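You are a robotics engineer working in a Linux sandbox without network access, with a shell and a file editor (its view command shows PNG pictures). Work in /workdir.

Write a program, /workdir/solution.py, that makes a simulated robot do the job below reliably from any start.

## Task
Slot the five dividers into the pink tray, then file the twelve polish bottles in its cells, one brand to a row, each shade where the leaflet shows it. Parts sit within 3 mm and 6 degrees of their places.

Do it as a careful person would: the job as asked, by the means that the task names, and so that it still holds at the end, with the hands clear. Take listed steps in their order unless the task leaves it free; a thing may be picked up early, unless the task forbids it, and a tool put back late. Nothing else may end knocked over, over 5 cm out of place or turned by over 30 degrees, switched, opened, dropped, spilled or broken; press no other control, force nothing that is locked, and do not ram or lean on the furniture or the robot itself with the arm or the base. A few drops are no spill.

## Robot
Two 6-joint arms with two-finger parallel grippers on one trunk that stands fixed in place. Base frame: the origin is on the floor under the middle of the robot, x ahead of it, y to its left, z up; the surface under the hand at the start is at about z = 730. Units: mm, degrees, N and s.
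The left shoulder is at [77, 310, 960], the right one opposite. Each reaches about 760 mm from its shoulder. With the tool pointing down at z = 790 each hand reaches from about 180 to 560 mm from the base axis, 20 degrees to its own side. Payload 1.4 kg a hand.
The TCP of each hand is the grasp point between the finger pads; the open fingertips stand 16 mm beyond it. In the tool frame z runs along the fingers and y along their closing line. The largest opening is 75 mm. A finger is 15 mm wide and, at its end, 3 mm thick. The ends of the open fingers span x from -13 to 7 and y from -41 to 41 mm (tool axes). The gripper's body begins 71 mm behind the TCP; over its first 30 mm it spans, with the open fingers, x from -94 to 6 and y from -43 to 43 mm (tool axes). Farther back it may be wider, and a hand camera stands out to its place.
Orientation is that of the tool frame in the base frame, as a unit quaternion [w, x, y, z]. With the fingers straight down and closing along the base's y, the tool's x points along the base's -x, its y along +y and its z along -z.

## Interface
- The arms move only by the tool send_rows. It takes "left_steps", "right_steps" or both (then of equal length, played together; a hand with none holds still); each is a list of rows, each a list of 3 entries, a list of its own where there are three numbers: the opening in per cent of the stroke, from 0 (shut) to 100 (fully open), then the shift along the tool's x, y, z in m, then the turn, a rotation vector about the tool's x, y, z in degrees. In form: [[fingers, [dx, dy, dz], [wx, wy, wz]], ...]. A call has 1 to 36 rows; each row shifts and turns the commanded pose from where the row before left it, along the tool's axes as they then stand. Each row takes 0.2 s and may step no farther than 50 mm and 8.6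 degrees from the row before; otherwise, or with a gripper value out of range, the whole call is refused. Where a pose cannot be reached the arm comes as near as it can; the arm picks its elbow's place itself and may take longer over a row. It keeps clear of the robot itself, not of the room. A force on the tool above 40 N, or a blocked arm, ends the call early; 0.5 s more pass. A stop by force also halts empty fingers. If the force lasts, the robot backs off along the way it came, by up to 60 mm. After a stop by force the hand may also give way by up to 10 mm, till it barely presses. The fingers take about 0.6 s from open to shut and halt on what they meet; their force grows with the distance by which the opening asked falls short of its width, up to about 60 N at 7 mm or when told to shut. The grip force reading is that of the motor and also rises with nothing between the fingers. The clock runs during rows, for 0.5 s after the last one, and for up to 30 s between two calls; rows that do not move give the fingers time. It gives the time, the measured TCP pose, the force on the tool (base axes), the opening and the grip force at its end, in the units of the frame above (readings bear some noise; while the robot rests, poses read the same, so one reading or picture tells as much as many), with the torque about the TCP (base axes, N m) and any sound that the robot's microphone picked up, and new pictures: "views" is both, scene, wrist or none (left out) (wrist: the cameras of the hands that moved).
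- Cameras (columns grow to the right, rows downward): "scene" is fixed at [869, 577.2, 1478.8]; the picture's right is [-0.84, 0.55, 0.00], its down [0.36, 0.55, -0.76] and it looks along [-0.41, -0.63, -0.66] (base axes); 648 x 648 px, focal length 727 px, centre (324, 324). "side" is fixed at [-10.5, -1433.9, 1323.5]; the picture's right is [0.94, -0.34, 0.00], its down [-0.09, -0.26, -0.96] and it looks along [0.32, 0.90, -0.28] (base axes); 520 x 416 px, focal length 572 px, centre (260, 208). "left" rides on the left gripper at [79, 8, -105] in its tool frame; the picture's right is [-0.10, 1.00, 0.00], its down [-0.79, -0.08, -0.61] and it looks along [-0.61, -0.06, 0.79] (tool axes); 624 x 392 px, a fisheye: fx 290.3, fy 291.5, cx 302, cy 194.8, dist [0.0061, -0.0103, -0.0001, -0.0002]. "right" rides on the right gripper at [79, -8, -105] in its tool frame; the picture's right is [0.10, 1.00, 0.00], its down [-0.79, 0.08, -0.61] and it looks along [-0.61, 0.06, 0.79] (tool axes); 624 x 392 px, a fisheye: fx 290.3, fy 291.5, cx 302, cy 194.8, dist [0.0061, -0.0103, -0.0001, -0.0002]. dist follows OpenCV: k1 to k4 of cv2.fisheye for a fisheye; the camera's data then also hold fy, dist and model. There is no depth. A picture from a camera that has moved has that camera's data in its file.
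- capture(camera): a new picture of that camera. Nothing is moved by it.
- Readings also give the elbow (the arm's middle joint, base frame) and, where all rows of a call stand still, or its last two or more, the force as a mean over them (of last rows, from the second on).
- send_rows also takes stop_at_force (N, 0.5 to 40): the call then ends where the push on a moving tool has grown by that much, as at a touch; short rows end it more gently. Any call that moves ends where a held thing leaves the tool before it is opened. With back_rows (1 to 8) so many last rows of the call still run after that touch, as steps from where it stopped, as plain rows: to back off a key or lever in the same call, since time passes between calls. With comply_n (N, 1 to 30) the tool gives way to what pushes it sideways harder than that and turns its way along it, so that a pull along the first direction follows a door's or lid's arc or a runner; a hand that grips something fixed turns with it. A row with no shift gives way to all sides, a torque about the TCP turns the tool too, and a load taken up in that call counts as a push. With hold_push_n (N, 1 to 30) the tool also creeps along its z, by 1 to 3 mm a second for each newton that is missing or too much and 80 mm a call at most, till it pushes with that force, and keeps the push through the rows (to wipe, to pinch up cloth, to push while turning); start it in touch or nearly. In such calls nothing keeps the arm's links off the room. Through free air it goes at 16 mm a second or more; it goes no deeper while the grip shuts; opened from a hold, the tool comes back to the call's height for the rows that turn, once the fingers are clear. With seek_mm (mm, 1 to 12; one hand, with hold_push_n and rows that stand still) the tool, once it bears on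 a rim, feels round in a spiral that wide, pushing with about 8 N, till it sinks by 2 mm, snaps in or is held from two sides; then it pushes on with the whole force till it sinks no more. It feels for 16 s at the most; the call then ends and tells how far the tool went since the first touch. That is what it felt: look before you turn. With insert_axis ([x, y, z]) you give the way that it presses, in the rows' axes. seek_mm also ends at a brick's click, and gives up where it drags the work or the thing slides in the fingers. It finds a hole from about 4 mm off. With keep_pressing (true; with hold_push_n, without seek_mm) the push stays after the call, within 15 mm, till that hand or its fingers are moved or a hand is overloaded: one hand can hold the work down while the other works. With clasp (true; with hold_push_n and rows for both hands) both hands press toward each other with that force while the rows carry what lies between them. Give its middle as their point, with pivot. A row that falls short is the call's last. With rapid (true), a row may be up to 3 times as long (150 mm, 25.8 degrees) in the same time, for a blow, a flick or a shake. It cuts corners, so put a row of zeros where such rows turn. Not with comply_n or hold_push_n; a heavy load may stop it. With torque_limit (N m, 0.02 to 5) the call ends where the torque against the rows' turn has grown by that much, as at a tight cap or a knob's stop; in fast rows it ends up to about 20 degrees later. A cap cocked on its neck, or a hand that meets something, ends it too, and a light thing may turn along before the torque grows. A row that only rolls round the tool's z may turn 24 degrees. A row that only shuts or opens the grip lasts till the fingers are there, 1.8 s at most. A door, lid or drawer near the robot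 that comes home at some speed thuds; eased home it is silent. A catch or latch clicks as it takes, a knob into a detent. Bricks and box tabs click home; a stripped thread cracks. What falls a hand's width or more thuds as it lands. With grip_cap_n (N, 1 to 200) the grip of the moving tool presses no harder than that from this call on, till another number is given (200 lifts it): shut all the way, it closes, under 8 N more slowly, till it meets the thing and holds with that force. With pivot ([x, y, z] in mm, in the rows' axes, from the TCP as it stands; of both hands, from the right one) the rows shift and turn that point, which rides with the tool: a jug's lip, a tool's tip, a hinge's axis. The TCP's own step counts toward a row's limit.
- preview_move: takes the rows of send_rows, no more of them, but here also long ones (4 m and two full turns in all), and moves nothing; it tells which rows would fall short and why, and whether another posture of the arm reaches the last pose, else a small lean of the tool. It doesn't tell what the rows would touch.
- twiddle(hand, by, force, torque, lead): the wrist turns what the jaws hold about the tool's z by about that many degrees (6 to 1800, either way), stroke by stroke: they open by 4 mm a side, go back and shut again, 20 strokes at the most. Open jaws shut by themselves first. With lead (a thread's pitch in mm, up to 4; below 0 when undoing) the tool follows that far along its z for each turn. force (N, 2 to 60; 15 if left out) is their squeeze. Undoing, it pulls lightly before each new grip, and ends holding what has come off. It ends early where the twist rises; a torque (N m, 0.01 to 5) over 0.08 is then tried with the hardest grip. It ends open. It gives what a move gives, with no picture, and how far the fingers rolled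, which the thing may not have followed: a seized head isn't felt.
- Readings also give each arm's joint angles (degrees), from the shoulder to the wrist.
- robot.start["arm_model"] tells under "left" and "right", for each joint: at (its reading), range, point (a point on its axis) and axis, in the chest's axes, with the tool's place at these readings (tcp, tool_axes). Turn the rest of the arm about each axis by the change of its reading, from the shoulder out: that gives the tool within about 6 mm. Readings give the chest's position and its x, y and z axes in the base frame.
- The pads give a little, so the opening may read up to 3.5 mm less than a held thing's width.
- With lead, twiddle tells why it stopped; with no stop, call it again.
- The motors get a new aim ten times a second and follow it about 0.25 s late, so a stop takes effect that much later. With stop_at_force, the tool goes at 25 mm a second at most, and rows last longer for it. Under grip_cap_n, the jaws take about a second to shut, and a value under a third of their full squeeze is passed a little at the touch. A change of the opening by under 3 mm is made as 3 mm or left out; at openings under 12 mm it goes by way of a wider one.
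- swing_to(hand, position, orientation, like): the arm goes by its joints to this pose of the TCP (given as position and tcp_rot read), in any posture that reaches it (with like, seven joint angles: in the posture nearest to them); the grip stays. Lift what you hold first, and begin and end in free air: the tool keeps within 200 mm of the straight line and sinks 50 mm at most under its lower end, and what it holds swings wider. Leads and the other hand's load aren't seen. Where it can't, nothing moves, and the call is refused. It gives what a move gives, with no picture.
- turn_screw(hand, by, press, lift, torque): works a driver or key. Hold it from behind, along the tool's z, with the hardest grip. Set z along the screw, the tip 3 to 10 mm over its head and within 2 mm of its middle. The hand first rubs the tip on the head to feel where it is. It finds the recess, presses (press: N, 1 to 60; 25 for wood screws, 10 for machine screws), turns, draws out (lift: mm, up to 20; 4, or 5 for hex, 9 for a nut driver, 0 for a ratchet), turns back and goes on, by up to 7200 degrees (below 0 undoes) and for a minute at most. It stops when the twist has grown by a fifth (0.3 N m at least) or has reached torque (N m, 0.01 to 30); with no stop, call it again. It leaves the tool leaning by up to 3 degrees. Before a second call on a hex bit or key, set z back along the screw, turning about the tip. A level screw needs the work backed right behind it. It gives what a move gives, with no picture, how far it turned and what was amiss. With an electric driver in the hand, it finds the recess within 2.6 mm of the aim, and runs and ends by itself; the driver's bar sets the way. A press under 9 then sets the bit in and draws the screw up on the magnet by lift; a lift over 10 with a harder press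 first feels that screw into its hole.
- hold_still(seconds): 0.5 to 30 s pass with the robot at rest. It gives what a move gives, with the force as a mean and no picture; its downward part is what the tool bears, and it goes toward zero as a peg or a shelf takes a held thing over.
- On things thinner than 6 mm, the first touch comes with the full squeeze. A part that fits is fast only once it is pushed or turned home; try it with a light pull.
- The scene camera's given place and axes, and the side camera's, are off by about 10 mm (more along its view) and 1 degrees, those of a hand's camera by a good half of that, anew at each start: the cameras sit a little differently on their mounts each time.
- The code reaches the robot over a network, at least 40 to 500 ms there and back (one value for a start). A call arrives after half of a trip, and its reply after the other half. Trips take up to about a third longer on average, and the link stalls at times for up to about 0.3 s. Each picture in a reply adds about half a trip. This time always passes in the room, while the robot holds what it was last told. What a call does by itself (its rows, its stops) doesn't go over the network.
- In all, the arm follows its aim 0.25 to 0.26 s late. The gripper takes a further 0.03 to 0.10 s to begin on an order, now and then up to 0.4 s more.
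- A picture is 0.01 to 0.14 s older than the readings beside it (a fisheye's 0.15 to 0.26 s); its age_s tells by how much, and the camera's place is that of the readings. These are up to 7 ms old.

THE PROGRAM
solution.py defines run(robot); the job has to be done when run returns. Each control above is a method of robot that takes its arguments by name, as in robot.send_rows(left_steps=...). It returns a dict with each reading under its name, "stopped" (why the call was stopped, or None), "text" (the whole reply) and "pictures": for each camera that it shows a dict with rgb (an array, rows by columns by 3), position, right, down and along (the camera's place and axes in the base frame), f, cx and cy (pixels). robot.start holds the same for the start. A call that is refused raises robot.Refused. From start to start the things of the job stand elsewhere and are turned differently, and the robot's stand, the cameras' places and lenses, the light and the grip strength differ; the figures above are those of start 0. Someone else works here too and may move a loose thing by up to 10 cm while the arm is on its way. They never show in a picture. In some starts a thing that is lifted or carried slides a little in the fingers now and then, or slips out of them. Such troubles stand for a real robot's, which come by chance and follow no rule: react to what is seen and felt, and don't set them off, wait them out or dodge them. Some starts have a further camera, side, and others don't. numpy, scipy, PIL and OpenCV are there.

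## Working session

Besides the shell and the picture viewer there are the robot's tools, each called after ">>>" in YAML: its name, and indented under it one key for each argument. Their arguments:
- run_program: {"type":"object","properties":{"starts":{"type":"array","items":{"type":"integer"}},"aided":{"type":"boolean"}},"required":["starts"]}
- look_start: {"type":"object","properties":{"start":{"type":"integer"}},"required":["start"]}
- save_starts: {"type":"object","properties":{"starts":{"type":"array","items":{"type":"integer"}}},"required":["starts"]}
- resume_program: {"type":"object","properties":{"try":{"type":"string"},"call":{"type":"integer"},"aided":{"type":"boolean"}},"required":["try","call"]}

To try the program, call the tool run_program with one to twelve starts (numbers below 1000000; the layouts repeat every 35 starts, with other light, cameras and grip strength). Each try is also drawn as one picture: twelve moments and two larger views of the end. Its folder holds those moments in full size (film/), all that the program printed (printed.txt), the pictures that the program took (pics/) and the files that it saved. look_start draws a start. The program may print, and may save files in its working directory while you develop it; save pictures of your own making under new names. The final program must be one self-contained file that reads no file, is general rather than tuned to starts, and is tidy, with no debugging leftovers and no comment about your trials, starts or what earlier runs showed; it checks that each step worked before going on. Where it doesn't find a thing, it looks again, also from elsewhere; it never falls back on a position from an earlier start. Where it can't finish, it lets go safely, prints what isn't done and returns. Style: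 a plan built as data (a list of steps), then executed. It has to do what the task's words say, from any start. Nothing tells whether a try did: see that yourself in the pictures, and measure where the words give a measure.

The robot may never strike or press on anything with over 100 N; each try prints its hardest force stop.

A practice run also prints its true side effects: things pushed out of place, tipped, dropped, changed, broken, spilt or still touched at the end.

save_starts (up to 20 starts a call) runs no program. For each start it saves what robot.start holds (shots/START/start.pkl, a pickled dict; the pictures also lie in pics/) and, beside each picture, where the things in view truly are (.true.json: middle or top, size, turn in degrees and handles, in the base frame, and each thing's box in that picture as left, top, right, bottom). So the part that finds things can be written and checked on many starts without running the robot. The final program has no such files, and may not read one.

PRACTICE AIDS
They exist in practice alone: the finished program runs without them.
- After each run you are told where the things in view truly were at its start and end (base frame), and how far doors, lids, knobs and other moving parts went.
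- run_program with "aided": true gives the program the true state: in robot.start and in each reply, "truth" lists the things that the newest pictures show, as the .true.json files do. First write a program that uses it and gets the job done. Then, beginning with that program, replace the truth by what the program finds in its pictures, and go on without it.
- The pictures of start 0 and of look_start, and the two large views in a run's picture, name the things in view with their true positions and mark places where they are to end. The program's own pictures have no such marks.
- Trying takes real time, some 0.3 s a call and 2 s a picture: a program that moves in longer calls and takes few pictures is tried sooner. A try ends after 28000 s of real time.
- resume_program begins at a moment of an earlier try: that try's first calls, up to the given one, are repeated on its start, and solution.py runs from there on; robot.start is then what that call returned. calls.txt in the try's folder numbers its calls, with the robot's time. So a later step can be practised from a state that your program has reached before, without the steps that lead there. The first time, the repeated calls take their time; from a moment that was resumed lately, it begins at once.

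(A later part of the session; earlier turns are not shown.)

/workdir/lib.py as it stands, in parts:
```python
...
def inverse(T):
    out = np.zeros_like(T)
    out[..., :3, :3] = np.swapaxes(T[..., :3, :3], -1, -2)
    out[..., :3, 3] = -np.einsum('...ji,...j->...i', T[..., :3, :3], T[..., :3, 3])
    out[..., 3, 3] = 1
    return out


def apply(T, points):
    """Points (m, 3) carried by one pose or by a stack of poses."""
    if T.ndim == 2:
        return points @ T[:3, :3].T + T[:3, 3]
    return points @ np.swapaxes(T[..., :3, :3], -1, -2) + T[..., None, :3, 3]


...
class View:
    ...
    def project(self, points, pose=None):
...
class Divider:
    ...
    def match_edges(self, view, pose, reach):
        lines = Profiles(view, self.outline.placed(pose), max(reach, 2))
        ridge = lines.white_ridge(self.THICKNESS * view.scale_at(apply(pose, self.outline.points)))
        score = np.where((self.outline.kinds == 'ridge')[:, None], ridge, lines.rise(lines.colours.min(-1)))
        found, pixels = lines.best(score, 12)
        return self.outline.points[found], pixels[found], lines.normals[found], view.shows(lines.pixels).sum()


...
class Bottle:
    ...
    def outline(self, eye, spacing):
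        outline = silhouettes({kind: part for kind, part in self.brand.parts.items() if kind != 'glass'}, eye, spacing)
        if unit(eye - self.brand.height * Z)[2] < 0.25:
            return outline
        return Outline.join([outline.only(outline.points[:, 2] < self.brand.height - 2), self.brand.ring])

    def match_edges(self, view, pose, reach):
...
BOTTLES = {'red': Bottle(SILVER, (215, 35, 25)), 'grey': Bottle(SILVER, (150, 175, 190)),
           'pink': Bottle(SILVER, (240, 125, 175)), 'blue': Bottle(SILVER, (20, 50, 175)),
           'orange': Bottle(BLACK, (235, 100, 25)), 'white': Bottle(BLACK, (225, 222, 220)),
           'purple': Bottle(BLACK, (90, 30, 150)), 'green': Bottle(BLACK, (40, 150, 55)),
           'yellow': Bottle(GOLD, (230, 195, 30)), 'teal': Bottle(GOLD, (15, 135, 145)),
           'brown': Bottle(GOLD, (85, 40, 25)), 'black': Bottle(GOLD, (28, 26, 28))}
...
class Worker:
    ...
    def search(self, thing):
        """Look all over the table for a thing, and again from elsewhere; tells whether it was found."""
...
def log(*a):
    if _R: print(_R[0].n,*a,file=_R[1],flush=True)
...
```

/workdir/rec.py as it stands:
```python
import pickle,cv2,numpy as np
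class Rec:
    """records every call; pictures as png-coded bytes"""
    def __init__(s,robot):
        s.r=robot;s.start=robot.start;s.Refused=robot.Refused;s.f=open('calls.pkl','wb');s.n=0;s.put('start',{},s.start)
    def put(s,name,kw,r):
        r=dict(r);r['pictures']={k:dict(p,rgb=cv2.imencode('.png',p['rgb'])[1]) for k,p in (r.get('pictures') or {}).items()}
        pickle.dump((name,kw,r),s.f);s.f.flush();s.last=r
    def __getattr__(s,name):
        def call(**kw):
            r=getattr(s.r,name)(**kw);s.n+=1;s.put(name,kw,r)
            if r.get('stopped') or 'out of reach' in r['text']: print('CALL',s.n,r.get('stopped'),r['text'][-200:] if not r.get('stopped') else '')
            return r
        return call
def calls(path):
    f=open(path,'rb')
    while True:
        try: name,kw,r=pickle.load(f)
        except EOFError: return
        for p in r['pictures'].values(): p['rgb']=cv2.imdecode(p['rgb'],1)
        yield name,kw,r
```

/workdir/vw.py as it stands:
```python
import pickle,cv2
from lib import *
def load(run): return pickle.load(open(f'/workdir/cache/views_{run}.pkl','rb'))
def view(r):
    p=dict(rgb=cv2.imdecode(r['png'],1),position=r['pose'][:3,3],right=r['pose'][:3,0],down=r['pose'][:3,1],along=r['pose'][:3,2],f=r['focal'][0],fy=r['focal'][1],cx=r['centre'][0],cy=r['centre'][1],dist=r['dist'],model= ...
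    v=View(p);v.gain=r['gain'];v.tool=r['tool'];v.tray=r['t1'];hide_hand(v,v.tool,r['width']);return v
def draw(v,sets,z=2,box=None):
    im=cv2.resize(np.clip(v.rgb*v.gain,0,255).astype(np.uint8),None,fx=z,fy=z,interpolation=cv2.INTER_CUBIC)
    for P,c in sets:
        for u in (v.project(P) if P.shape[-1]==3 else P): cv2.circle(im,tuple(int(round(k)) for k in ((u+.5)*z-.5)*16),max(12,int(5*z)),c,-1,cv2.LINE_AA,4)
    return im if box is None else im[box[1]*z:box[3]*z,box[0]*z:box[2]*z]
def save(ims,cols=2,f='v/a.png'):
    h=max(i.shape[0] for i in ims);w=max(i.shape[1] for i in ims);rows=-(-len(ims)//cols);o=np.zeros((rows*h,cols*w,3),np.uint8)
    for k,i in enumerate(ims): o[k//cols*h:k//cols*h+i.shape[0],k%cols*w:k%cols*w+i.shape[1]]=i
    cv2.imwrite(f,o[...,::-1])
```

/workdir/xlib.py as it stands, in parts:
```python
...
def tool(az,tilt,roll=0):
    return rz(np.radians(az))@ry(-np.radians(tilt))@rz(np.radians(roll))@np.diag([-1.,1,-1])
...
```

```bash
cd /workdir && cat lg; cat t79.py; cat ev.py; cat rp.py; cat src/x_dbg.py x_dbg.py 2>/dev/null; grep -n "pink" runs/026_start8/log.txt | head -40
```

```text
#!/bin/bash
# lg run from to : compact log
awk -v a=${2:-0} -v b=${3:-99999} '$1>=a && $1<=b' runs/$1/log.txt | grep -v ' found ' | sed -E 's/ +/ /g; s/\[ /[/g; s/ \]/]/g; s/-0\.([] ])/0\1/g; s/\.([] ])/\1/g'
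import sys
from vw import *
run,name=sys.argv[1:3];ns=[int(a) for a in sys.argv[3:]]
R=load(run);ims=[]
for r in R:
    if r['n'] in ns:
        v=view(r);p=r['things'][name]
        if p is None: p=last
        last=p;b=BOTTLES[name];c=v.project(apply(p,b.middle)).astype(int);h=70
        x0,y0=np.clip(c[0]-h,0,624-2*h),np.clip(c[1]-h,0,392-2*h)
        o=b.outline(apply(inverse(p),v.eye),3)
        ims+=[draw(v,[],3,(x0,y0,x0+2*h,y0+2*h))]
        print(r['n'],r['arm'],r['by'][:4],v.eye,apply(p,b.middle),p[:3,2])
save(ims,3)
"""evaluate pasted end truths or the last recorded truths of aided runs: errors of bottles against the dividers' grid"""
import sys,glob,pickle,numpy as np
from rec import calls
def wrap(a,p): return (a+p/2)%p-p/2
def judge(T):
    D=[t for t in T if 'divider' in t['name']];B=[t for t in T if 'bottle' in t['name']]
    c=np.mean([t['centre'][:2] for t in D],0);Lg=[t for t in D if 'long' in t['name']];S=[t for t in D if 'short' in t['name']]
    yaw=np.mean([wrap(t['yaw']-90,180) for t in Lg]*2+[wrap(t['yaw'],180) for t in S]);a=np.radians(yaw);R=np.array([[np.cos(a),-np.sin(a)],[np.sin(a),np.cos(a)]]);o=[]
    for t in B:
        p=(np.array(t['centre'][:2])-c)@R;k=np.round(p/41+[0,.5]);e=p-(k*41-[0,20.5]);h=t['size'][2]
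        if abs(k[0])>1 or not -1<=k[1]<=2: o.append((9,9,'OUT'));continue
        y=0 if h==84 else wrap(t['yaw']-yaw-90,180 if h==80 else 90)
        o.append((-k[0],-k[1],'%.1f%s%s'%(np.linalg.norm(e),'' if h==84 else '/%.0f'%y,'T%d'%t['tilt'] if abs(t['tilt'])>1 else '')))
    return '%dd %db yaw %.0f: '%(len(D),len(B),yaw)+' '.join(x[2] for x in sorted(o))
if __name__=='__main__':
  for d in sorted(glob.glob('runs/%s_start*'%sys.argv[1])):
    hist=[(n,r['truth']) for n,(nm,k,r) in enumerate(calls(d+'/calls.pkl')) if isinstance(r,dict) and r.get('truth')]
    pickle.dump(hist,open('cache/truth_%s.pkl'%d[5:],'wb'))
    T=[]
    for n,t in hist[::-1][:4]:
        T+=[x for x in t if 'centre' in x and not any(np.linalg.norm(np.array(x['centre'])-u['centre'])<8 and x['name']==u['name'] for u in T)]
    print(d[5:],judge(T))
"""replay a recorded run through the current lib; returns the worker at call n"""
import os;os.environ.setdefault('OMP_NUM_THREADS','1');os.environ.setdefault('OPENBLAS_NUM_THREADS','1')
import sys,numpy as np
from rec import calls
class End(BaseException): pass
class Fake:
    class Refused(Exception): pass
    def __init__(s,path,stop):
        s.it=calls(path);s.start=next(s.it)[2];s.n=0;s.stop=stop;s.last=s.start
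    def __getattr__(s,name):
        def call(**kw):
            if s.n>=s.stop: raise End(name,kw)
            try: nm,k,r=next(s.it)
            except StopIteration: raise End(name,kw)
            if nm!=name: print('DIVERGED at',s.n+1,nm,name);raise End(name,kw)
            s.n+=1;s.last=r;s.kw=k
            return r
        return call
def replay(run,stop,L=None,quiet=False):
    if L is None: import lib as L
    f=Fake(f'/workdir/runs/{run}/calls.pkl',stop);keep=[]
    init=L.Worker.__init__
    def grab(s,r): init(s,r);keep.append(s)
    L.Worker.__init__=grab;L.debug=lambda r:r;L.finish=lambda w:None
    L.log=(lambda *a:None) if quiet else (lambda *a:print(f.n,*a))
    frames=[]
    try: L.run(f)
    except End:
        tb=sys.exc_info()[2]
        while tb: frames.append(tb.tb_frame);tb=tb.tb_next
    L.Worker.__init__=init
    w=keep[0];w.frames={fr.f_code.co_name:dict(fr.f_locals) for fr in frames}
    return w
def own(run):
    """the library as that run had it"""
    import importlib.util as u
    s=u.spec_from_file_location('own',f'/workdir/runs/{run}/solution.py');m=u.module_from_spec(s);sys.modules['own']=m;s.loader.exec_module(m);return m
import sys;sys.path.insert(0,'/workdir')
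import pickle as _p,time as _t
from rec import Rec
np.set_printoptions(precision=1,suppress=True,linewidth=220)
_R=[]
def debug(robot):
    _R[:]=[Rec(robot),open('log.txt','w')];return _R[0]
def log(*a):
    if _R: print(_R[0].n,*a,file=_R[1],flush=True)
def finish(w):
    _p.dump(dict(board=w.table.board,tray=w.table.tray,things={t.name:(t.pose,t.place) for t in w.scene.things}),open('end.pkl','wb'))
LIMIT=[8,1000]
_M=[]
def tripped(w,m):
    log('MISHAP',m);_M.append(m)
    if len(_M)>=LIMIT[0] or w.robot.n>LIMIT[1]:
        finish(w);raise _Stop()
class _Stop(BaseException): pass
_run=run
def run(robot):
    try: _run(robot)
    except _Stop: print('debug stop')
7:27 found pink (array([ 627.9, -220.4,  770. ]), array([-0., -0.,  1.]))
115:116 DONE is_standing pink [224.6   0. ]
217:218 recognise pink [-0.8 -0.3  0.  -0.   0.   0. ] 0.38 339
218:218 faces pink 179.3 weight 5.0 3
219:218 MOVE pink right 2.5 grip [ 2.8  0.5 72.1] [-0.6 -0.1 -0.8] to [507.2 -33.4 740. ] [0. 0. 1.]
221:220 recognise pink [ 0.1 -0.5 -0.   0.  -0.  -0. ] 0.62 115
222:221 take pink miss [ 0.5  0.2 -0.3 -0.   0.1  0. ] q [ 7.7 51.2 76.3 18.1 88.4 -2.2]
234:232 recognise pink [ 5.4  1.8 -2.1  1.  -0.9 -0. ] 0.51 88
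235:232 MOVE pink right 2.1 grip [ 0.5  2.8 72.1] [-0.1 -0.6 -0.8] to [508.5 -28.9 740. ] [0. 0. 1.]
237:234 recognise pink [-1.8 -0.9  0.8 -0.9  0.7 -0. ] 0.56 90
238:235 take pink miss [-0.4  0.1  0.2  0.2  0.   0.2] q [ 25.2  46.7  80.   31.2  61.6 -49.6]
264:260 MISHAP the pink would not go in
289:283 MISHAP the pink would not go in
314:306 MISHAP the pink would not go in
316:309 recognise pink [  0.4  -0.6 -53.2  -0.6   0.5  -0. ] 0.21 58
320:315 recognise pink [ -1.8  -1.8 -53.2  -0.6   0.5  -0. ] 0.10 254
321:315 MISHAP the pink is not where it was
322:340 recognise pink [ -0.1  -0.8 -53.2  -0.6   0.5  -0. ] 0.14 363
333:340 found pink (array([369.7, 349.5, 744.8]), array([ 0.3,  1. , -0. ]))
337:346 recognise pink [-0.5 -0.7 -0.  -0.   0.  -1.1] 0.07 323
338:346 MISHAP the pink is not where it was
349:371 found pink (array([552.7, 338.7, 744.8]), array([-0.6,  0.8, -0. ]))
353:378 recognise pink [-0.3  0.2 -0.   0.   0.  -0.9] 0.10 336
354:378 MISHAP the pink is not where it was
365:403 found pink (array([369.6, 355.3, 755.1]), array([0.1, 1. , 0.3]))
369:410 recognise pink [ -1.1  -1.    1.1 -16.2   2.7  -4.5] 0.07 325
370:410 MISHAP the pink is not where it was
381:435 found pink (array([371.8, 358.1, 756.6]), array([0.3, 0.9, 0.3]))
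385:442 recognise pink [  2.5   1.8   1.1 -18.    5.3   2.5] 0.09 323
386:442 MISHAP the pink is not where it was
```

```bash
cd /workdir && ./lg 026_start8 215 262 && python3 - <<'E'
import pickle,numpy as np
H=pickle.load(open('cache/truth_026_start8.pkl','rb'))
for n,T in H:
    if 215<=n<=262:
        B=[t for t in T if 'bottle' in t['name'] and t['size'][2]==80]
        print(n,[(t['centre'],t['yaw'],t['tilt']) for t in B])
E
```

```text
216 look right b0.55 t0.02 trim [0.3 -0.5 -0.7 -0.2 -0.1 -0.1] tray [57.6 0 0.1]
218 look right b0.37 t0.29 trim [-0.1 0.1 0.1 0 -0.1 0] tray [56.1 -1 0.2]
218 recognise pink [-0.8 -0.3 0 0 0 0] 0.38 339
218 faces pink 179.3 weight 5.0 3
218 MOVE pink right 2.5 grip [2.8 0.5 72.1] [-0.6 -0.1 -0.8] to [507.2 -33.4 740] [0 0 1]
220 look right b0.75 t0.02 trim [-0.1 -0.8 0 0.2 0.1 0] tray [56.1 -1 0.2]
220 recognise pink [0.1 -0.5 0 0 0 0] 0.62 115
221 take pink miss [0.5 0.2 -0.3 0 0.1 0] q [7.7 51.2 76.3 18.1 88.4 -2.2]
222 width 17.1/18.0
225 look right b0.60 t0.71 trim [0.8 0.7 -0.1 0.1 0.2 0.1] tray [57.7 2 0.1]
225 held [0.3 -0.4 -2.5 0.2 3 -0.1] 0.71 82 w 17.1
225 over [8.2 1.9 -1 6.7 1.6 -1.1]
227 look right b0.62 t0.77 trim [0.6 0.8 -0.2 0 0.2 0] tray [57.7 2.7 0.2]
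227 held [0.1 0 0.1 0 0.1 0] 0.67 82 w 17.1
227 over [0.9 -1.6 -2.1 0.8 -1.6 -2.1]
229 look right b0.37 t0.59 trim [0.1 0.5 0.1 -0.1 0.1 -0.3] tray [57.4 2.8 -0.1]
229 held [0 0.2 0 0 0 0] 0.63 55 w 17.1
229 down 1 [0.2 0.7 0.8 0.1 0.7 0.8] felt [0.8 0.6 0.1]
232 look right b0.55 t0.69 trim [0.4 0.7 0.1 0 0.1 0] tray [57.5 3.5 0]
232 recognise pink [5.4 1.8 -2.1 1 -0.9 0] 0.51 88
232 MOVE pink right 2.1 grip [0.5 2.8 72.1] [-0.1 -0.6 -0.8] to [508.5 -28.9 740] [0 0 1]
234 look right b0.67 t0.67 trim [0.6 0.3 -0.3 0 0.2 0] tray [57.7 0 0.2]
234 recognise pink [-1.8 -0.9 0.8 -0.9 0.7 0] 0.56 90
235 take pink miss [-0.4 0.1 0.2 0.2 0 0.2] q [25.2 46.7 80 31.2 61.6 -49.6]
236 width 17.2/18.0
239 look right b0.60 t0.69 trim [0.7 -0.8 -0.5 -0.1 0.2 0] tray [57.8 -1.1 0.2]
239 held [-0.9 0.1 -0.4 -0.2 4.2 0.1] 0.67 83 w 17.2
239 over [0.7 5.8 -1.6 0.1 3.9 -1.7]
241 look right b0.56 t0.66 trim [0.4 -1 -0.1 0 0.1 -0.1] tray [57.9 0.3 0.3]
241 held [0 -0.1 -0.1 0 0.1 0] 0.62 84 w 17.2
241 down 1 [-4.1 -2 24.1 -3.9 -1.4 24.1] felt [-2.6 -3.6 23]
244 look right b0.57 t0.67 trim [-0.1 0 -0.2 0 0 0] tray [58.3 -0.2 0.3]
244 held [0 0 -0.1 0 0.1 0] 0.60 84 w 17.2
244 down 1 [-4.2 -6.6 24.7 -3.6 -6.1 24.6] felt [-4.9 -5.1 25]
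247 look right b0.57 t0.66 trim [-0.1 -0.2 0 0.1 0.1 0.1] tray [58.5 0.3 0.3]
247 held [0 -0.1 0 0 0 0] 0.57 84 w 17.2
247 down 1 [-4 -2.3 24 -3.6 -1.6 24] felt [-4.1 -2.4 23.8]
250 look right b0.55 t0.67 trim [-0.3 0.1 0 0 -0.1 0] tray [58.7 0.5 0.3]
250 held [0.1 0 -0.1 0 0 0] 0.60 84 w 17.2
250 down 1 [-3.9 -4.4 24.4 -3.3 -3.7 24.4] felt [-4 -4.4 24.4]
253 look right b0.60 t0.66 trim [-0.5 0 -0.2 -0.2 -0.1 0.1] tray [58.5 1.4 0.5]
253 held [0 -0.1 0 0 0 0] 0.69 58 w 17.2
253 down 1 [3.2 3.9 1.3 3.3 3.8 1.3] felt [3 2.5 1.7]
256 look right b0.56 t0.67 trim [0.3 -0.2 -0.1 0 0.2 -0.1] tray [58.3 0.2 0.2]
256 held [0 0 0 0 0 0] 0.61 84 w 17.2
256 down 1 [-4.3 -5.6 24.3 -3.9 -5 24.3] felt [-3.3 -3.9 24.3]
259 look right b0.60 t0.70 trim [0.8 -0.7 -0.4 -0.1 0.1 0] tray [58.6 0.4 0.2]
259 held [-0.1 0 0.1 0 0 0] 0.70 56 w 17.2
259 down 1 [1.5 3.6 0.6 1.7 3.5 0.6] felt [2.4 2.6 1.1]
260 MISHAP the pink would not go in
262 look right b0.56 t0.68 trim [0.3 -0.9 -0.5 -0.1 0.1 0] tray [58.2 0.7 0.3]
262 held [0 0 0.1 0 0 0] 0.71 84 w 17.2
262 over [-1.2 2.3 -4.1 -1.3 2.1 -4.1]
215 [([466.0, -181.0, 776.0], 84.0, 0), ([493.0, 5.0, 780.0], 89.0, 0), ([612.0, -223.0, 770.0], -93.0, 0), ([419.0, 215.0, 776.0], -11.0, 0)]
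216 [([466.0, -181.0, 776.0], 84.0, 0), ([493.0, 5.0, 780.0], 89.0, 0), ([612.0, -223.0, 770.0], -93.0, 0), ([419.0, 215.0, 776.0], -11.0, 0)]
217 [([466.0, -181.0, 776.0], 84.0, 0), ([493.0, 5.0, 780.0], 89.0, 0), ([612.0, -223.0, 770.0], -93.0, 0), ([419.0, 215.0, 776.0], -11.0, 0)]
218 [([466.0, -181.0, 776.0], 84.0, 0), ([493.0, 5.0, 780.0], 89.0, 0), ([612.0, -223.0, 770.0], -93.0, 0), ([419.0, 215.0, 776.0], -11.0, 0)]
219 [([466.0, -181.0, 776.0], 84.0, 0), ([493.0, 5.0, 780.0], 89.0, 0), ([612.0, -223.0, 770.0], -93.0, 0), ([419.0, 215.0, 776.0], -11.0, 0)]
220 [([466.0, -181.0, 776.0], 84.0, 0), ([493.0, 5.0, 780.0], 89.0, 0), ([612.0, -223.0, 770.0], -93.0, 0), ([419.0, 215.0, 776.0], -11.0, 0)]
221 [([466.0, -181.0, 776.0], 84.0, 0), ([493.0, 5.0, 780.0], 89.0, 0), ([612.0, -223.0, 770.0], -93.0, 0), ([419.0, 215.0, 776.0], -11.0, 0)]
222 [([466.0, -181.0, 776.0], 84.0, 0), ([493.0, 5.0, 780.0], 89.0, 0), ([612.0, -223.0, 770.0], -93.0, 1), ([419.0, 215.0, 776.0], -11.0, 0)]
223 [([466.0, -181.0, 776.0], 84.0, 0), ([493.0, 5.0, 780.0], 89.0, 0), ([610.0, -223.0, 805.0], -93.0, 1), ([419.0, 215.0, 776.0], -11.0, 0)]
224 [([466.0, -181.0, 776.0], 84.0, 0), ([493.0, 5.0, 780.0], 89.0, 0), ([489.0, -36.0, 833.0], -91.0, 0), ([419.0, 215.0, 776.0], -11.0, 0)]
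225 [([466.0, -181.0, 776.0], 84.0, 0), ([493.0, 5.0, 780.0], 89.0, 0), ([489.0, -36.0, 833.0], -91.0, 0), ([419.0, 215.0, 776.0], -11.0, 0)]
226 [([466.0, -181.0, 776.0], 84.0, 0), ([493.0, 5.0, 780.0], 89.0, 0), ([494.0, -33.0, 832.0], -92.0, 3), ([419.0, 215.0, 776.0], -11.0, 0)]
227 [([466.0, -181.0, 776.0], 84.0, 0), ([493.0, 5.0, 780.0], 89.0, 0), ([494.0, -33.0, 832.0], -92.0, 3), ([419.0, 215.0, 776.0], -11.0, 0)]
228 [([466.0, -181.0, 776.0], 84.0, 0), ([493.0, 5.0, 780.0], 89.0, 0), ([495.0, -36.0, 781.0], -92.0, 3), ([419.0, 215.0, 776.0], -11.0, 0)]
229 [([466.0, -181.0, 776.0], 84.0, 0), ([493.0, 5.0, 780.0], 89.0, 0), ([495.0, -36.0, 781.0], -92.0, 3), ([419.0, 215.0, 776.0], -11.0, 0)]
230 [([466.0, -181.0, 776.0], 84.0, 0), ([493.0, 6.0, 780.0], 89.0, 0), ([496.0, -35.0, 780.0], -92.0, 0), ([419.0, 215.0, 776.0], -11.0, 0)]
231 [([466.0, -181.0, 776.0], 84.0, 0), ([493.0, 6.0, 780.0], 89.0, 0), ([496.0, -35.0, 780.0], -92.0, 0), ([419.0, 215.0, 776.0], -11.0, 0)]
232 [([466.0, -181.0, 776.0], 84.0, 0), ([493.0, 6.0, 780.0], 89.0, 0), ([496.0, -35.0, 780.0], -92.0, 0), ([419.0, 215.0, 776.0], -11.0, 0)]
233 [([466.0, -181.0, 776.0], 84.0, 0), ([493.0, 6.0, 780.0], 89.0, 0), ([496.0, -35.0, 780.0], -92.0, 0), ([419.0, 215.0, 776.0], -11.0, 0)]
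234 [([466.0, -181.0, 776.0], 84.0, 0), ([493.0, 6.0, 780.0], 89.0, 0), ([496.0, -35.0, 780.0], -92.0, 0), ([419.0, 215.0, 776.0], -11.0, 0)]
235 [([466.0, -181.0, 776.0], 84.0, 0), ([493.0, 6.0, 780.0], 89.0, 0), ([496.0, -35.0, 780.0], -92.0, 0), ([419.0, 215.0, 776.0], -11.0, 0)]
236 [([466.0, -181.0, 776.0], 84.0, 0), ([493.0, 6.0, 780.0], 89.0, 0), ([496.0, -35.0, 780.0], -92.0, 0), ([419.0, 215.0, 776.0], -11.0, 0)]
237 [([466.0, -181.0, 776.0], 84.0, 0), ([493.0, 6.0, 780.0], 89.0, 0), ([495.0, -36.0, 815.0], -92.0, 1), ([419.0, 215.0, 776.0], -11.0, 0)]
238 [([466.0, -181.0, 776.0], 84.0, 0), ([493.0, 6.0, 780.0], 89.0, 0), ([493.0, -36.0, 832.0], -92.0, 1), ([419.0, 215.0, 776.0], -11.0, 0)]
239 [([466.0, -181.0, 776.0], 84.0, 0), ([493.0, 6.0, 780.0], 89.0, 0), ([493.0, -36.0, 832.0], -92.0, 1), ([419.0, 215.0, 776.0], -11.0, 0)]
240 [([466.0, -181.0, 776.0], 84.0, 0), ([493.0, 6.0, 780.0], 89.0, 0), ([497.0, -32.0, 805.0], -92.0, 6), ([419.0, 215.0, 776.0], -11.0, 0)]
241 [([466.0, -181.0, 776.0], 84.0, 0), ([493.0, 6.0, 780.0], 89.0, 0), ([497.0, -32.0, 805.0], -92.0, 6), ([419.0, 215.0, 776.0], -11.0, 0)]
242 [([466.0, -181.0, 776.0], 84.0, 0), ([493.0, 6.0, 780.0], 89.0, 0), ([497.0, -32.0, 832.0], -92.0, 6), ([419.0, 215.0, 776.0], -11.0, 0)]
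243 [([466.0, -181.0, 776.0], 84.0, 0), ([495.0, 9.0, 780.0], 93.0, 0), ([497.0, -27.0, 805.0], -91.0, 6), ([419.0, 215.0, 776.0], -11.0, 0)]
244 [([466.0, -181.0, 776.0], 84.0, 0), ([495.0, 9.0, 780.0], 93.0, 0), ([497.0, -27.0, 805.0], -91.0, 6), ([419.0, 215.0, 776.0], -11.0, 0)]
245 [([466.0, -181.0, 776.0], 84.0, 0), ([495.0, 9.0, 780.0], 93.0, 0), ([496.0, -27.0, 832.0], -91.0, 6), ([419.0, 215.0, 776.0], -11.0, 0)]
246 [([466.0, -181.0, 776.0], 84.0, 0), ([495.0, 9.0, 780.0], 93.0, 0), ([497.0, -31.0, 805.0], -91.0, 6), ([419.0, 215.0, 776.0], -11.0, 0)]
247 [([466.0, -181.0, 776.0], 84.0, 0), ([495.0, 10.0, 780.0], 93.0, 0), ([497.0, -31.0, 805.0], -91.0, 6), ([419.0, 215.0, 776.0], -11.0, 0)]
248 [([466.0, -181.0, 776.0], 84.0, 0), ([495.0, 10.0, 780.0], 93.0, 0), ([497.0, -32.0, 832.0], -91.0, 6), ([419.0, 215.0, 776.0], -11.0, 0)]
249 [([466.0, -181.0, 776.0], 84.0, 0), ([495.0, 10.0, 780.0], 93.0, 0), ([498.0, -28.0, 805.0], -91.0, 6), ([419.0, 215.0, 776.0], -11.0, 0)]
250 [([466.0, -181.0, 776.0], 84.0, 0), ([495.0, 10.0, 780.0], 93.0, 0), ([498.0, -28.0, 805.0], -91.0, 6), ([419.0, 215.0, 776.0], -11.0, 0)]
251 [([466.0, -181.0, 776.0], 84.0, 0), ([495.0, 10.0, 780.0], 93.0, 0), ([497.0, -29.0, 832.0], -91.0, 6), ([419.0, 215.0, 776.0], -11.0, 0)]
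252 [([466.0, -181.0, 776.0], 84.0, 0), ([495.0, 10.0, 780.0], 93.0, 0), ([492.0, -35.0, 781.0], -91.0, 4), ([419.0, 215.0, 776.0], -11.0, 0)]
253 [([466.0, -181.0, 776.0], 84.0, 0), ([495.0, 10.0, 780.0], 93.0, 0), ([492.0, -35.0, 781.0], -91.0, 4), ([419.0, 215.0, 776.0], -11.0, 0)]
254 [([466.0, -181.0, 776.0], 84.0, 0), ([495.0, 10.0, 780.0], 93.0, 0), ([491.0, -36.0, 831.0], -91.0, 4), ([419.0, 215.0, 776.0], -11.0, 0)]
255 [([467.0, -181.0, 776.0], 84.0, 0), ([495.0, 10.0, 780.0], 93.0, 0), ([497.0, -27.0, 805.0], -91.0, 6), ([419.0, 215.0, 776.0], -11.0, 0)]
256 [([467.0, -181.0, 776.0], 84.0, 0), ([495.0, 10.0, 780.0], 93.0, 0), ([497.0, -27.0, 805.0], -91.0, 6), ([419.0, 215.0, 776.0], -11.0, 0)]
257 [([467.0, -181.0, 776.0], 84.0, 0), ([495.0, 10.0, 780.0], 93.0, 0), ([495.0, -27.0, 832.0], -91.0, 6), ([419.0, 215.0, 776.0], -11.0, 0)]
258 [([467.0, -181.0, 776.0], 84.0, 0), ([495.0, 10.0, 780.0], 93.0, 0), ([492.0, -35.0, 781.0], -91.0, 4), ([419.0, 215.0, 776.0], -11.0, 0)]
259 [([467.0, -181.0, 776.0], 84.0, 0), ([495.0, 10.0, 780.0], 93.0, 0), ([492.0, -35.0, 781.0], -91.0, 4), ([419.0, 215.0, 776.0], -11.0, 0)]
260 [([467.0, -181.0, 776.0], 84.0, 0), ([495.0, 10.0, 780.0], 93.0, 0), ([492.0, -36.0, 829.0], -91.0, 4), ([419.0, 215.0, 776.0], -11.0, 0)]
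261 [([467.0, -181.0, 776.0], 84.0, 0), ([495.0, 10.0, 780.0], 93.0, 0), ([495.0, -33.0, 830.0], -91.0, 4), ([419.0, 215.0, 776.0], -11.0, 0)]
262 [([467.0, -181.0, 776.0], 84.0, 0), ([495.0, 10.0, 780.0], 93.0, 0), ([495.0, -33.0, 830.0], -91.0, 4), ([419.0, 215.0, 776.0], -11.0, 0)]
```

```bash
cd /workdir && export OMP_NUM_THREADS=1 OPENBLAS_NUM_THREADS=1; cat t73.py; cat vw.py; cat t80.py; python3 t80.py 026_start8 219 245
```

```text
"""views of a run with pose, saved for offline work: cache/views_RUN.pkl"""
import sys,pickle,rp,numpy as np,cv2
run=sys.argv[1];L=rp.own(run);R=[];W=[]
ini=L.Worker.__init__;pbh=L.Table.place_by_hand
def init(s,r): ini(s,r);W.append(s)
def place(tb,view,arm,q):
    w=W[0];t0=tb.tray;tool=arm.pose_at(q);doubt=arm.errors.doubt(q);v=pbh(tb,view,arm,q)
    f=sys._getframe(1);by=[]
    while f and len(by)<6: by.append(f.f_code.co_name);f=f.f_back
    R.append(dict(n=arm.robot.n,arm=arm.name,q=q,guess=tool,doubt=doubt,mount=arm.mount,width=arm.width,png=cv2.imencode('.png',v.rgb)[1],focal=v.focal,centre=v.centre,dist=v.dist,gain=v.gain,pose=v.pose,tool=v.tool,t0=t0,t1=tb.tray,board=tb.board,by=by,
        held=w.held and w.held.name,hold=w.hold,things={t.name:t.pose for t in w.scene.things} if w.scene else {},truth=getattr(arm.robot,'last',{}).get('truth')))
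    return v
L.Worker.__init__=init;L.Table.place_by_hand=place;L.tripped=lambda *a:None;L.print=lambda *a:None
rp.replay(run,9999,L,True)
pickle.dump(R,open(f'cache/views_{run}.pkl','wb'));print(run,len(R))
import pickle,cv2
from lib import *
def load(run): return pickle.load(open(f'/workdir/cache/views_{run}.pkl','rb'))
def view(r):
    p=dict(rgb=cv2.imdecode(r['png'],1),position=r['pose'][:3,3],right=r['pose'][:3,0],down=r['pose'][:3,1],along=r['pose'][:3,2],f=r['focal'][0],fy=r['focal'][1],cx=r['centre'][0],cy=r['centre'][1],dist=r['dist'],model='fisheye')
    v=View(p);v.gain=r['gain'];v.tool=r['tool'];v.tray=r['t1'];hide_hand(v,v.tool,r['width']);return v
def draw(v,sets,z=2,box=None):
    im=cv2.resize(np.clip(v.rgb*v.gain,0,255).astype(np.uint8),None,fx=z,fy=z,interpolation=cv2.INTER_CUBIC)
    for P,c in sets:
        for u in (v.project(P) if P.shape[-1]==3 else P): cv2.circle(im,tuple(int(round(k)) for k in ((u+.5)*z-.5)*16),max(12,int(5*z)),c,-1,cv2.LINE_AA,4)
    return im if box is None else im[box[1]*z:box[3]*z,box[0]*z:box[2]*z]
def save(ims,cols=2,f='v/a.png'):
    h=max(i.shape[0] for i in ims);w=max(i.shape[1] for i in ims);rows=-(-len(ims)//cols);o=np.zeros((rows*h,cols*w,3),np.uint8)
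    for k,i in enumerate(ims): o[k//cols*h:k//cols*h+i.shape[0],k%cols*w:k%cols*w+i.shape[1]]=i
    cv2.imwrite(f,o[...,::-1])
import rp,sys,numpy as np
from rec import calls
from lib import *
np.set_printoptions(precision=1,suppress=True,linewidth=200)
run=sys.argv[1];a,b=map(int,sys.argv[2:4])
for n,(nm,k,r) in enumerate(calls(f'runs/{run}/calls.pkl')):
    if a<=n<=b and nm!='capture':
        h='left' if 'left_steps' in k or k.get('hand')=='left' else 'right'
        print(n,nm,h,len(k.get(h+'_steps',[])),np.array(r[h+'_position']),np.array(r[h+'_joint angles']),np.array(r[h+'_wrist_force']),r[h+'_width'],r['stopped'])
    if n>b: break
219 send_rows right 17 [ 609.7 -222.   837.3] [ 7.7 47.8  0.  73.7 24.1 88.  -2.3] [ 4.6  0.1 -0.8] 31.2 None
221 send_rows right 9 [ 610.5 -222.7  800.3] [ 7.7 51.2  0.  76.3 18.1 88.4 -2.2] [-0.6 -0.5  2.3] 31.2 None
222 send_rows right 4 [ 610.5 -222.5  800.7] [ 7.7 51.2  0.  76.3 18.1 88.3 -2.2] [2.2 0.8 0.7] 17.1 None
223 send_rows right 7 [ 610.  -222.5  836. ] [ 7.7 48.1  0.  73.5 24.2 88.3 -2.2] [-0.1 -0.1 -2.8] 17.1 None
224 send_rows right 19 [487.4 -36.7 862.7] [ 33.9  35.4   0.   88.5  24.1 101.7  18.7] [-3.3 -3.   1.6] 17.1 None
226 send_rows right 5 [491.1 -33.6 862.7] [ 34.5  34.5   0.   91.5  19.  103.4  18.9] [ 4.2  2.4 -2. ] 17.1 None
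228 send_rows right 15 [492.  -37.5 810.8] [ 34.1  39.4   0.   96.3   9.3 103.4  18.9] [-2.6 -0.7  2.9] 17.1 None
230 send_rows right 4 [491.7 -37.  811.1] [ 34.2  39.4   0.   96.3   9.3 103.4  18.9] [ 0.2 -0.4  0.8] 31.1 None
231 send_rows right 7 [492.6 -37.8 847.9] [ 34.   35.5   0.   93.6  15.7 103.4  18.9] [-0.7 -0.3 -2.6] 31.1 None
233 send_rows right 21 [499.  -35.  847.1] [ 25.4  44.4   0.   76.2  36.7  61.1 -49.2] [-0.2  0.8  2.5] 31.1 None
235 send_rows right 8 [497.4 -39.  812.9] [ 25.2  46.7   0.   80.   31.2  61.6 -49.6] [-1.3  0.   1.7] 31.1 None
236 send_rows right 4 [496.7 -38.2 813. ] [ 25.3  46.7   0.   80.   31.2  61.5 -49.5] [ 1.3 -0.6  0.4] 17.2 None
237 send_rows right 7 [495.8 -38.4 848.3] [ 25.3  43.9   0.   76.6  37.7  61.5 -49.5] [ 0.2 -0.6 -2.8] 17.2 None
238 send_rows right 5 [493.3 -37.4 866. ] [ 25.6  42.5   0.   74.7  41.1  61.4 -49.9] [-0.1 -0.4 -2.9] 17.2 None
240 send_rows right 15 [496.2 -36.7 835.6] [ 23.9  42.6   0.   83.9  27.8  56.7 -49. ] [-1.9 -2.6  9.4] 17.2 None
242 send_rows right 7 [496.6 -36.7 865.3] [ 23.9  40.5   0.   80.4  33.7  56.6 -49. ] [-1.1 -0.2 -3.9] 17.2 None
243 send_rows right 15 [494.9 -31.7 836.3] [ 24.7  42.3   0.   84.5  26.7  57.3 -49.4] [-1.4 -1.4  9.5] 17.2 None
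245 send_rows right 7 [495.5 -32.4 864.8] [ 24.5  40.1   0.   81.5  32.1  57.  -49.5] [ 0.2  0.5 -2.5] 17.2 None
```

```bash
cd /workdir && export OMP_NUM_THREADS=1 OPENBLAS_NUM_THREADS=1; time python3 t73.py 026_start8 && cat > t87.py <<'E'
import sys
from vw import *
run=sys.argv[1];ns=[int(a) for a in sys.argv[2:]]
R=load(run);ims=[]
for r in R:
    if r['n'] in ns:
        v=view(r);name=r['held'] or last;last=name;b=BOTTLES[name]
        p=v.tool@r['hold'] if r['held'] else r['things'][name]
        c=v.project(apply(p,b.middle)).astype(int);h=80
        x0,y0=np.clip(c[0]-h,0,624-2*h),np.clip(c[1]-h,0,392-2*h)
        o=b.outline(apply(inverse(p),v.eye),2)
        pts,px,nr,e=b.match_edges(v,p,6)
        ims+=[draw(v,[],3,(x0,y0,x0+2*h,y0+2*h)),draw(v,[(apply(p,o.points),(0,255,0)),(px,(0,0,255))],3,(x0,y0,x0+2*h,y0+2*h))]
save(ims,4)
E
python3 t87.py 026_start8 225 232 239
```

```text
026_start8 170
real	1m32.853s
user	1m27.167s
sys	0m1.405s
```

View /workdir/v/a.png

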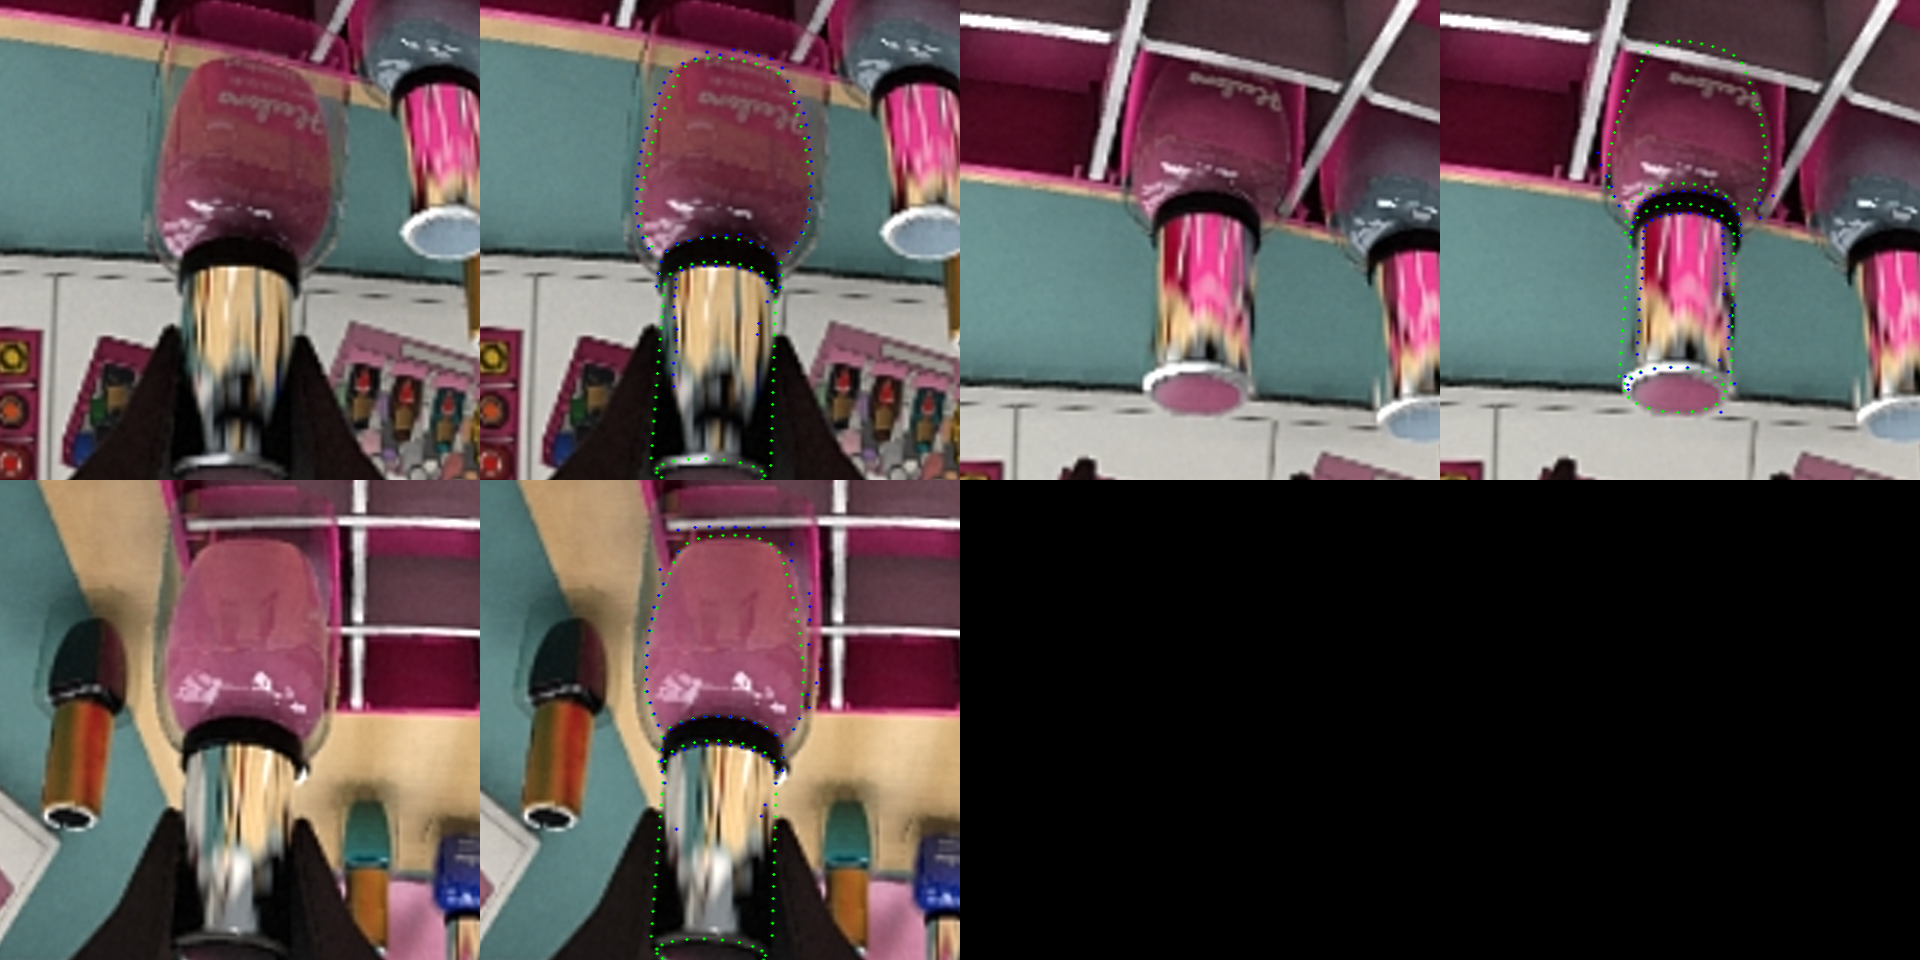

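```bash
cd /workdir && export OMP_NUM_THREADS=1; ls runs | tr '\n' ' '; echo; python3 - <<'E'
import glob,re,numpy as np
for f in sorted(glob.glob('runs/02[2-9]*/log.txt')):
    name=None;n=0
    for l in open(f):
        w=l.split()
        if len(w)>2 and w[1]=='MOVE': name=w[2]
        if len(w)>2 and w[1]=='held':
            v=np.array(re.search(r'\[(.*?)\]',l).group(1).split(),float);n+=1
            if np.abs(v[:3]).max()>1.8 or np.abs(v[3:]).max()>1.3: print(f[5:-8],name,re.sub(' +',' ',l.strip()))
E
```

```text
003_start4 004_start0 005_start2 006_start15 007_start15 007_start26 008_start101 008_start102 008_start105 008_start109 008_start110 008_start111 008_start117 008_start124 009_start0 009_start2 009_start24 009_start4 010_start2 010_start24 010_start4 011_start24 011_start4 012_start4 013_start4 014_start24 014_start4 015_start24 015_start4 015_start7 016_start2 017_start2 017_start6 018_start0 018_start1 018_start10 018_start12 018_start13 018_start19 018_start20 018_start21 018_start27 018_start3 018_start5 018_start7 019_start29 019_start30 019_start32 020_start11 020_start14 020_start16 020_start17 020_start23 020_start25 020_start26 020_start33 020_start34 020_start4 020_start8 020_start9 021_start0 021_start4 022_start0 022_start4 023_start0 023_start17 023_start26 023_start4 024_start0 024_start17 024_start26 024_start4 024_start5 024_start8 025_start17 025_start26 026_start0 026_start1 026_start12 026_start19 026_start5 026_start8 
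022_start0 divider 69 held [ 3. -0. -2.1 -0.1 -0. -0.2] 0.58 14 w 1.7
022_start4 divider 58 held [ 2.6 -0.1 -0.2 -0. -0. -0.4] 0.67 20 w 1.9
023_start17 grey 167 held [-0.5 0. -1.7 0.1 1.7 0. ] 0.44 85 w 17.5
023_start17 grey 172 held [-0.4 0.2 -0. -0.1 2.8 0. ] 0.48 84 w 17.1
023_start17 grey 175 held [-0. -0.3 0.8 0.1 -2. -0. ] 0.49 83 w 17.1
023_start17 grey 191 held [ 0.8 0. -1. -0.1 -1.6 0.1] 0.57 84 w 17.5
023_start17 pink 212 held [ 0.9 0.2 -0. 0.2 -3.4 -0.1] 0.45 86 w 17.5
023_start17 pink 215 held [-0.8 -0. -0.6 0.1 4.6 -0.1] 0.56 86 w 17.5
023_start17 pink 228 held [ 0. -0. -2. 0.1 0.9 -0. ] 0.50 86 w 17.5
023_start17 pink 230 held [ 0.1 0. 0.6 0.2 -1.7 -0.1] 0.42 85 w 17.5
023_start17 blue 254 held [-1. -0.2 -2.4 0.1 0.9 -0.1] 0.77 83 w 17.1
023_start17 blue 256 held [ 0.3 -0. -1.2 0.1 2.5 -0.1] 0.52 80 w 17.1
023_start17 blue 259 held [-0.5 0.2 1.3 -0.1 -2.6 0. ] 0.67 82 w 17.1
023_start17 blue 262 held [ 0.2 -0.1 -1. 0.1 1.9 -0.1] 0.53 81 w 17.1
023_start17 blue 277 held [ 1. 0.1 0. -0.1 -3.7 0. ] 0.50 84 w 17.5
023_start17 blue 280 held [-0.5 0. -1. 0.1 4.2 -0. ] 0.63 85 w 17.5
023_start17 blue 283 held [ 0.5 0.1 0.6 -0. -3.3 0. ] 0.49 85 w 17.5
023_start17 blue 289 held [-0.4 0.1 -1. 0.1 4.1 -0. ] 0.61 86 w 17.5
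023_start17 blue 294 held [ 0.5 0. 0.1 0. -2.7 0. ] 0.48 84 w 17.5
023_start17 blue 300 held [-0.5 -0. 0. 0.1 2.7 -0. ] 0.62 86 w 17.5
023_start17 blue 303 held [ 0.2 0.1 0.1 -0. -1.5 0. ] 0.54 84 w 17.5
023_start17 blue 306 held [ 0.5 -0.1 0.5 -0.3 -3.2 0.1] 0.52 84 w 17.5
023_start17 blue 309 held [-0.4 -0.1 -1.1 0.1 4.4 -0. ] 0.64 86 w 17.5
023_start26 red 206 held [ 0.2 -0.1 0.6 -0. -1.9 0. ] 0.54 84 w 17.3
023_start26 grey 225 held [ 0.4 -0.1 -0.1 -0. -1.7 0. ] 0.44 81 w 17.1
023_start26 pink 242 held [-0.1 0. -2.2 0.2 1.9 -0.1] 0.54 84 w 17.3
023_start26 pink 244 held [ 0.5 0.1 -1.7 0.1 2.6 -0.1] 0.54 83 w 17.3
023_start4 red 139 held [-0.1 0.2 1.6 -0. -4.2 0. ] 0.48 87 w 17.4
023_start4 red 163 held [-0.1 0.2 1.1 -0.1 -2.2 0. ] 0.55 88 w 17.1
023_start4 grey 196 held [ 0.2 -0.4 -0.8 0.3 1.8 -0.3] 0.73 84 w 17.4
023_start4 grey 198 held [ 0.3 0.2 -0.6 0.1 1.6 -0.1] 0.49 84 w 17.4
023_start4 grey 207 held [ 1.3 -0.1 -2.5 0.1 -1.3 -0.1] 0.50 84 w 17.1
023_start4 grey 210 held [-0.9 0.1 2.2 -0.1 1.4 0.2] 0.65 85 w 17.1
023_start4 grey 221 held [-0.8 0.2 1.9 -0.1 0.8 0.1] 0.58 85 w 17.1
023_start4 grey 234 held [-0. 0.2 -0.2 -0.1 3.2 0.1] 0.57 88 w 17.1
023_start4 grey 253 held [ 0.4 0.2 -0.4 0.1 -1.5 -0.1] 0.46 87 w 17.1
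023_start4 grey 256 held [-0.2 -0. -0.2 0.1 1.9 -0. ] 0.55 87 w 17.1
024_start0 pink 269 held [ 0.5 -0.3 -2.5 0.1 2.6 -0. ] 0.75 87 w 17.5
024_start0 grey 297 held [ 0.8 -0.2 -2.2 -0.1 2.9 0.1] 0.58 85 w 17.2
024_start0 blue 353 held [ 1.6 0.3 -2.9 -0.2 -0.4 0.2] 0.44 52 w 17.2
024_start17 orange 411 held [ 0.9 -0.1 -3.4 -0. 1.6 0. ] 0.59 56 w 16.4
024_start17 orange 414 held [ 0.5 0.1 1.5 0.2 -2.9 -0.1] 0.71 80 w 16.4
024_start26 green 304 held [-0.4 0.3 -0.9 -0.1 2.2 0.1] 0.63 55 w 16.6
024_start26 yellow 339 held [-0.1 -0. -3.6 -0. 1. 0. ] 0.61 60 w 16.4
024_start4 grey 219 held [ 0.1 -0.2 -1. -0. 4.2 -0. ] 0.69 88 w 17.4
024_start4 orange 306 held [-1.6 0.2 -2.5 0. -1.7 -0. ] 0.69 84 w 16.4
024_start4 purple 332 held [-0.1 0.2 -1.9 -0.1 2.2 0.1] 0.64 81 w 16.7
024_start4 green 358 held [-1.9 -1. -0.4 0.1 -0.3 -0.1] 0.37 104 w 15.8
024_start4 yellow 396 held [ 3.9 -0.3 -1.9 -0. -3.9 -0.1] 0.53 45 w 16.1
024_start4 yellow 415 held [-0.2 -0.2 -1.8 0.1 6.7 -0.1] 0.60 65 w 16.7
024_start8 white 290 held [ 2.2 -0.1 -4.3 -0.1 0.2 0. ] 0.50 82 w 16.7
024_start8 purple 304 held [ 0.6 0.2 -3.2 0. 2.9 -0. ] 0.71 53 w 16.6
024_start8 green 487 held [ 2.4 -1.2 -1.4 0.7 -5.5 -1.2] 0.54 99 w 15.9
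024_start8 brown 540 held [-0.8 -0.3 2.7 0.1 -2.3 -0.1] 0.44 42 w 16.4
024_start8 brown 555 held [ 0.1 -0.2 1. 0. -1.8 -0. ] 0.49 41 w 16.1
024_start8 brown 567 held [-0.1 -0.3 1.1 0. -1.8 -0. ] 0.45 39 w 16.2
024_start8 black 698 held [-0.2 -0.1 2. -0.1 -2.1 0. ] 0.51 41 w 16.2
026_start1 purple 350 held [-1.3 0.2 -0.8 -0.2 4.1 0.2] 0.80 73 w 16.5
026_start1 green 380 held [-0.4 -0.4 -2.8 -0. 5. 0. ] 0.62 53 w 16.7
026_start1 green 407 held [-1. -0.3 1.9 0. 0.6 -0. ] 0.63 55 w 16.5
026_start1 green 422 held [-0. 0.2 -1. 0. 2.7 -0. ] 0.67 53 w 16.5
026_start12 long 78 held [-2. -0.2 0.9 0.1 0. 0.3] 0.33 14 w 1.6
026_start12 brown 358 held [-2.5 0.1 2.3 -0.1 1.1 -0. ] 0.56 40 w 24.6
026_start12 orange 572 held [-0.8 -0.2 -1. 0. 5.3 -0. ] 0.67 54 w 16.8
026_start12 orange 601 held [ 2.3 -0.1 -2.7 0.1 -4.7 -0. ] 0.65 88 w 16.4
026_start19 green 160 held [ 2. -0.3 -4.5 -0.1 -0.7 -0.1] 0.79 37 w 16.2
026_start19 yellow 251 held [ 4.8 -0.4 1.5 0. 2.9 -0.1] 0.64 48 w 16.2
026_start19 blue 330 held [ 0.1 0.3 -4.6 -0.2 -0.1 0.1] 0.75 82 w 17.2
026_start19 grey 371 held [ 2.1 0.1 -5.5 -0.3 1.6 0.2] 0.70 83 w 17.3
026_start19 grey 375 held [-1.8 -0.4 4. -0.2 0.3 0.1] 0.64 84 w 17.3
026_start19 orange 463 held [-0.6 0.4 -5.5 -0.2 2.2 0.1] 0.52 52 w 16.7
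026_start19 brown 506 held [-1.8 0. 1.6 -0. 6.8 0. ] 0.60 35 w 16.2
026_start5 pink 219 held [-1.5 -0.4 1.5 0.1 5.3 0. ] 0.48 34 w 17.5
026_start5 white 360 held [ 0.2 -0.4 -4.2 -0.3 -0.4 0.2] 0.53 84 w 16.7
026_start5 white 375 held [-1.6 -0.2 0.5 0.1 5.9 -0.1] 0.64 82 w 16.7
026_start5 white 390 held [-2.2 -0.2 -0. 0. 7. -0. ] 0.66 84 w 16.7
026_start5 white 408 held [-0.5 -0.1 -0.8 0.1 2.1 -0.1] 0.68 81 w 16.3
026_start5 yellow 651 held [ 0.5 0.3 -2.7 -0. 1. -0. ] 0.55 64 w 16.3
026_start8 white 133 held [-3.9 0.2 -1.2 -0. 7.5 0. ] 0.52 84 w 25.1
026_start8 pink 225 held [ 0.3 -0.4 -2.5 0.2 3. -0.1] 0.71 82 w 17.1
026_start8 pink 239 held [-0.9 0.1 -0.4 -0.2 4.2 0.1] 0.67 83 w 17.2
```

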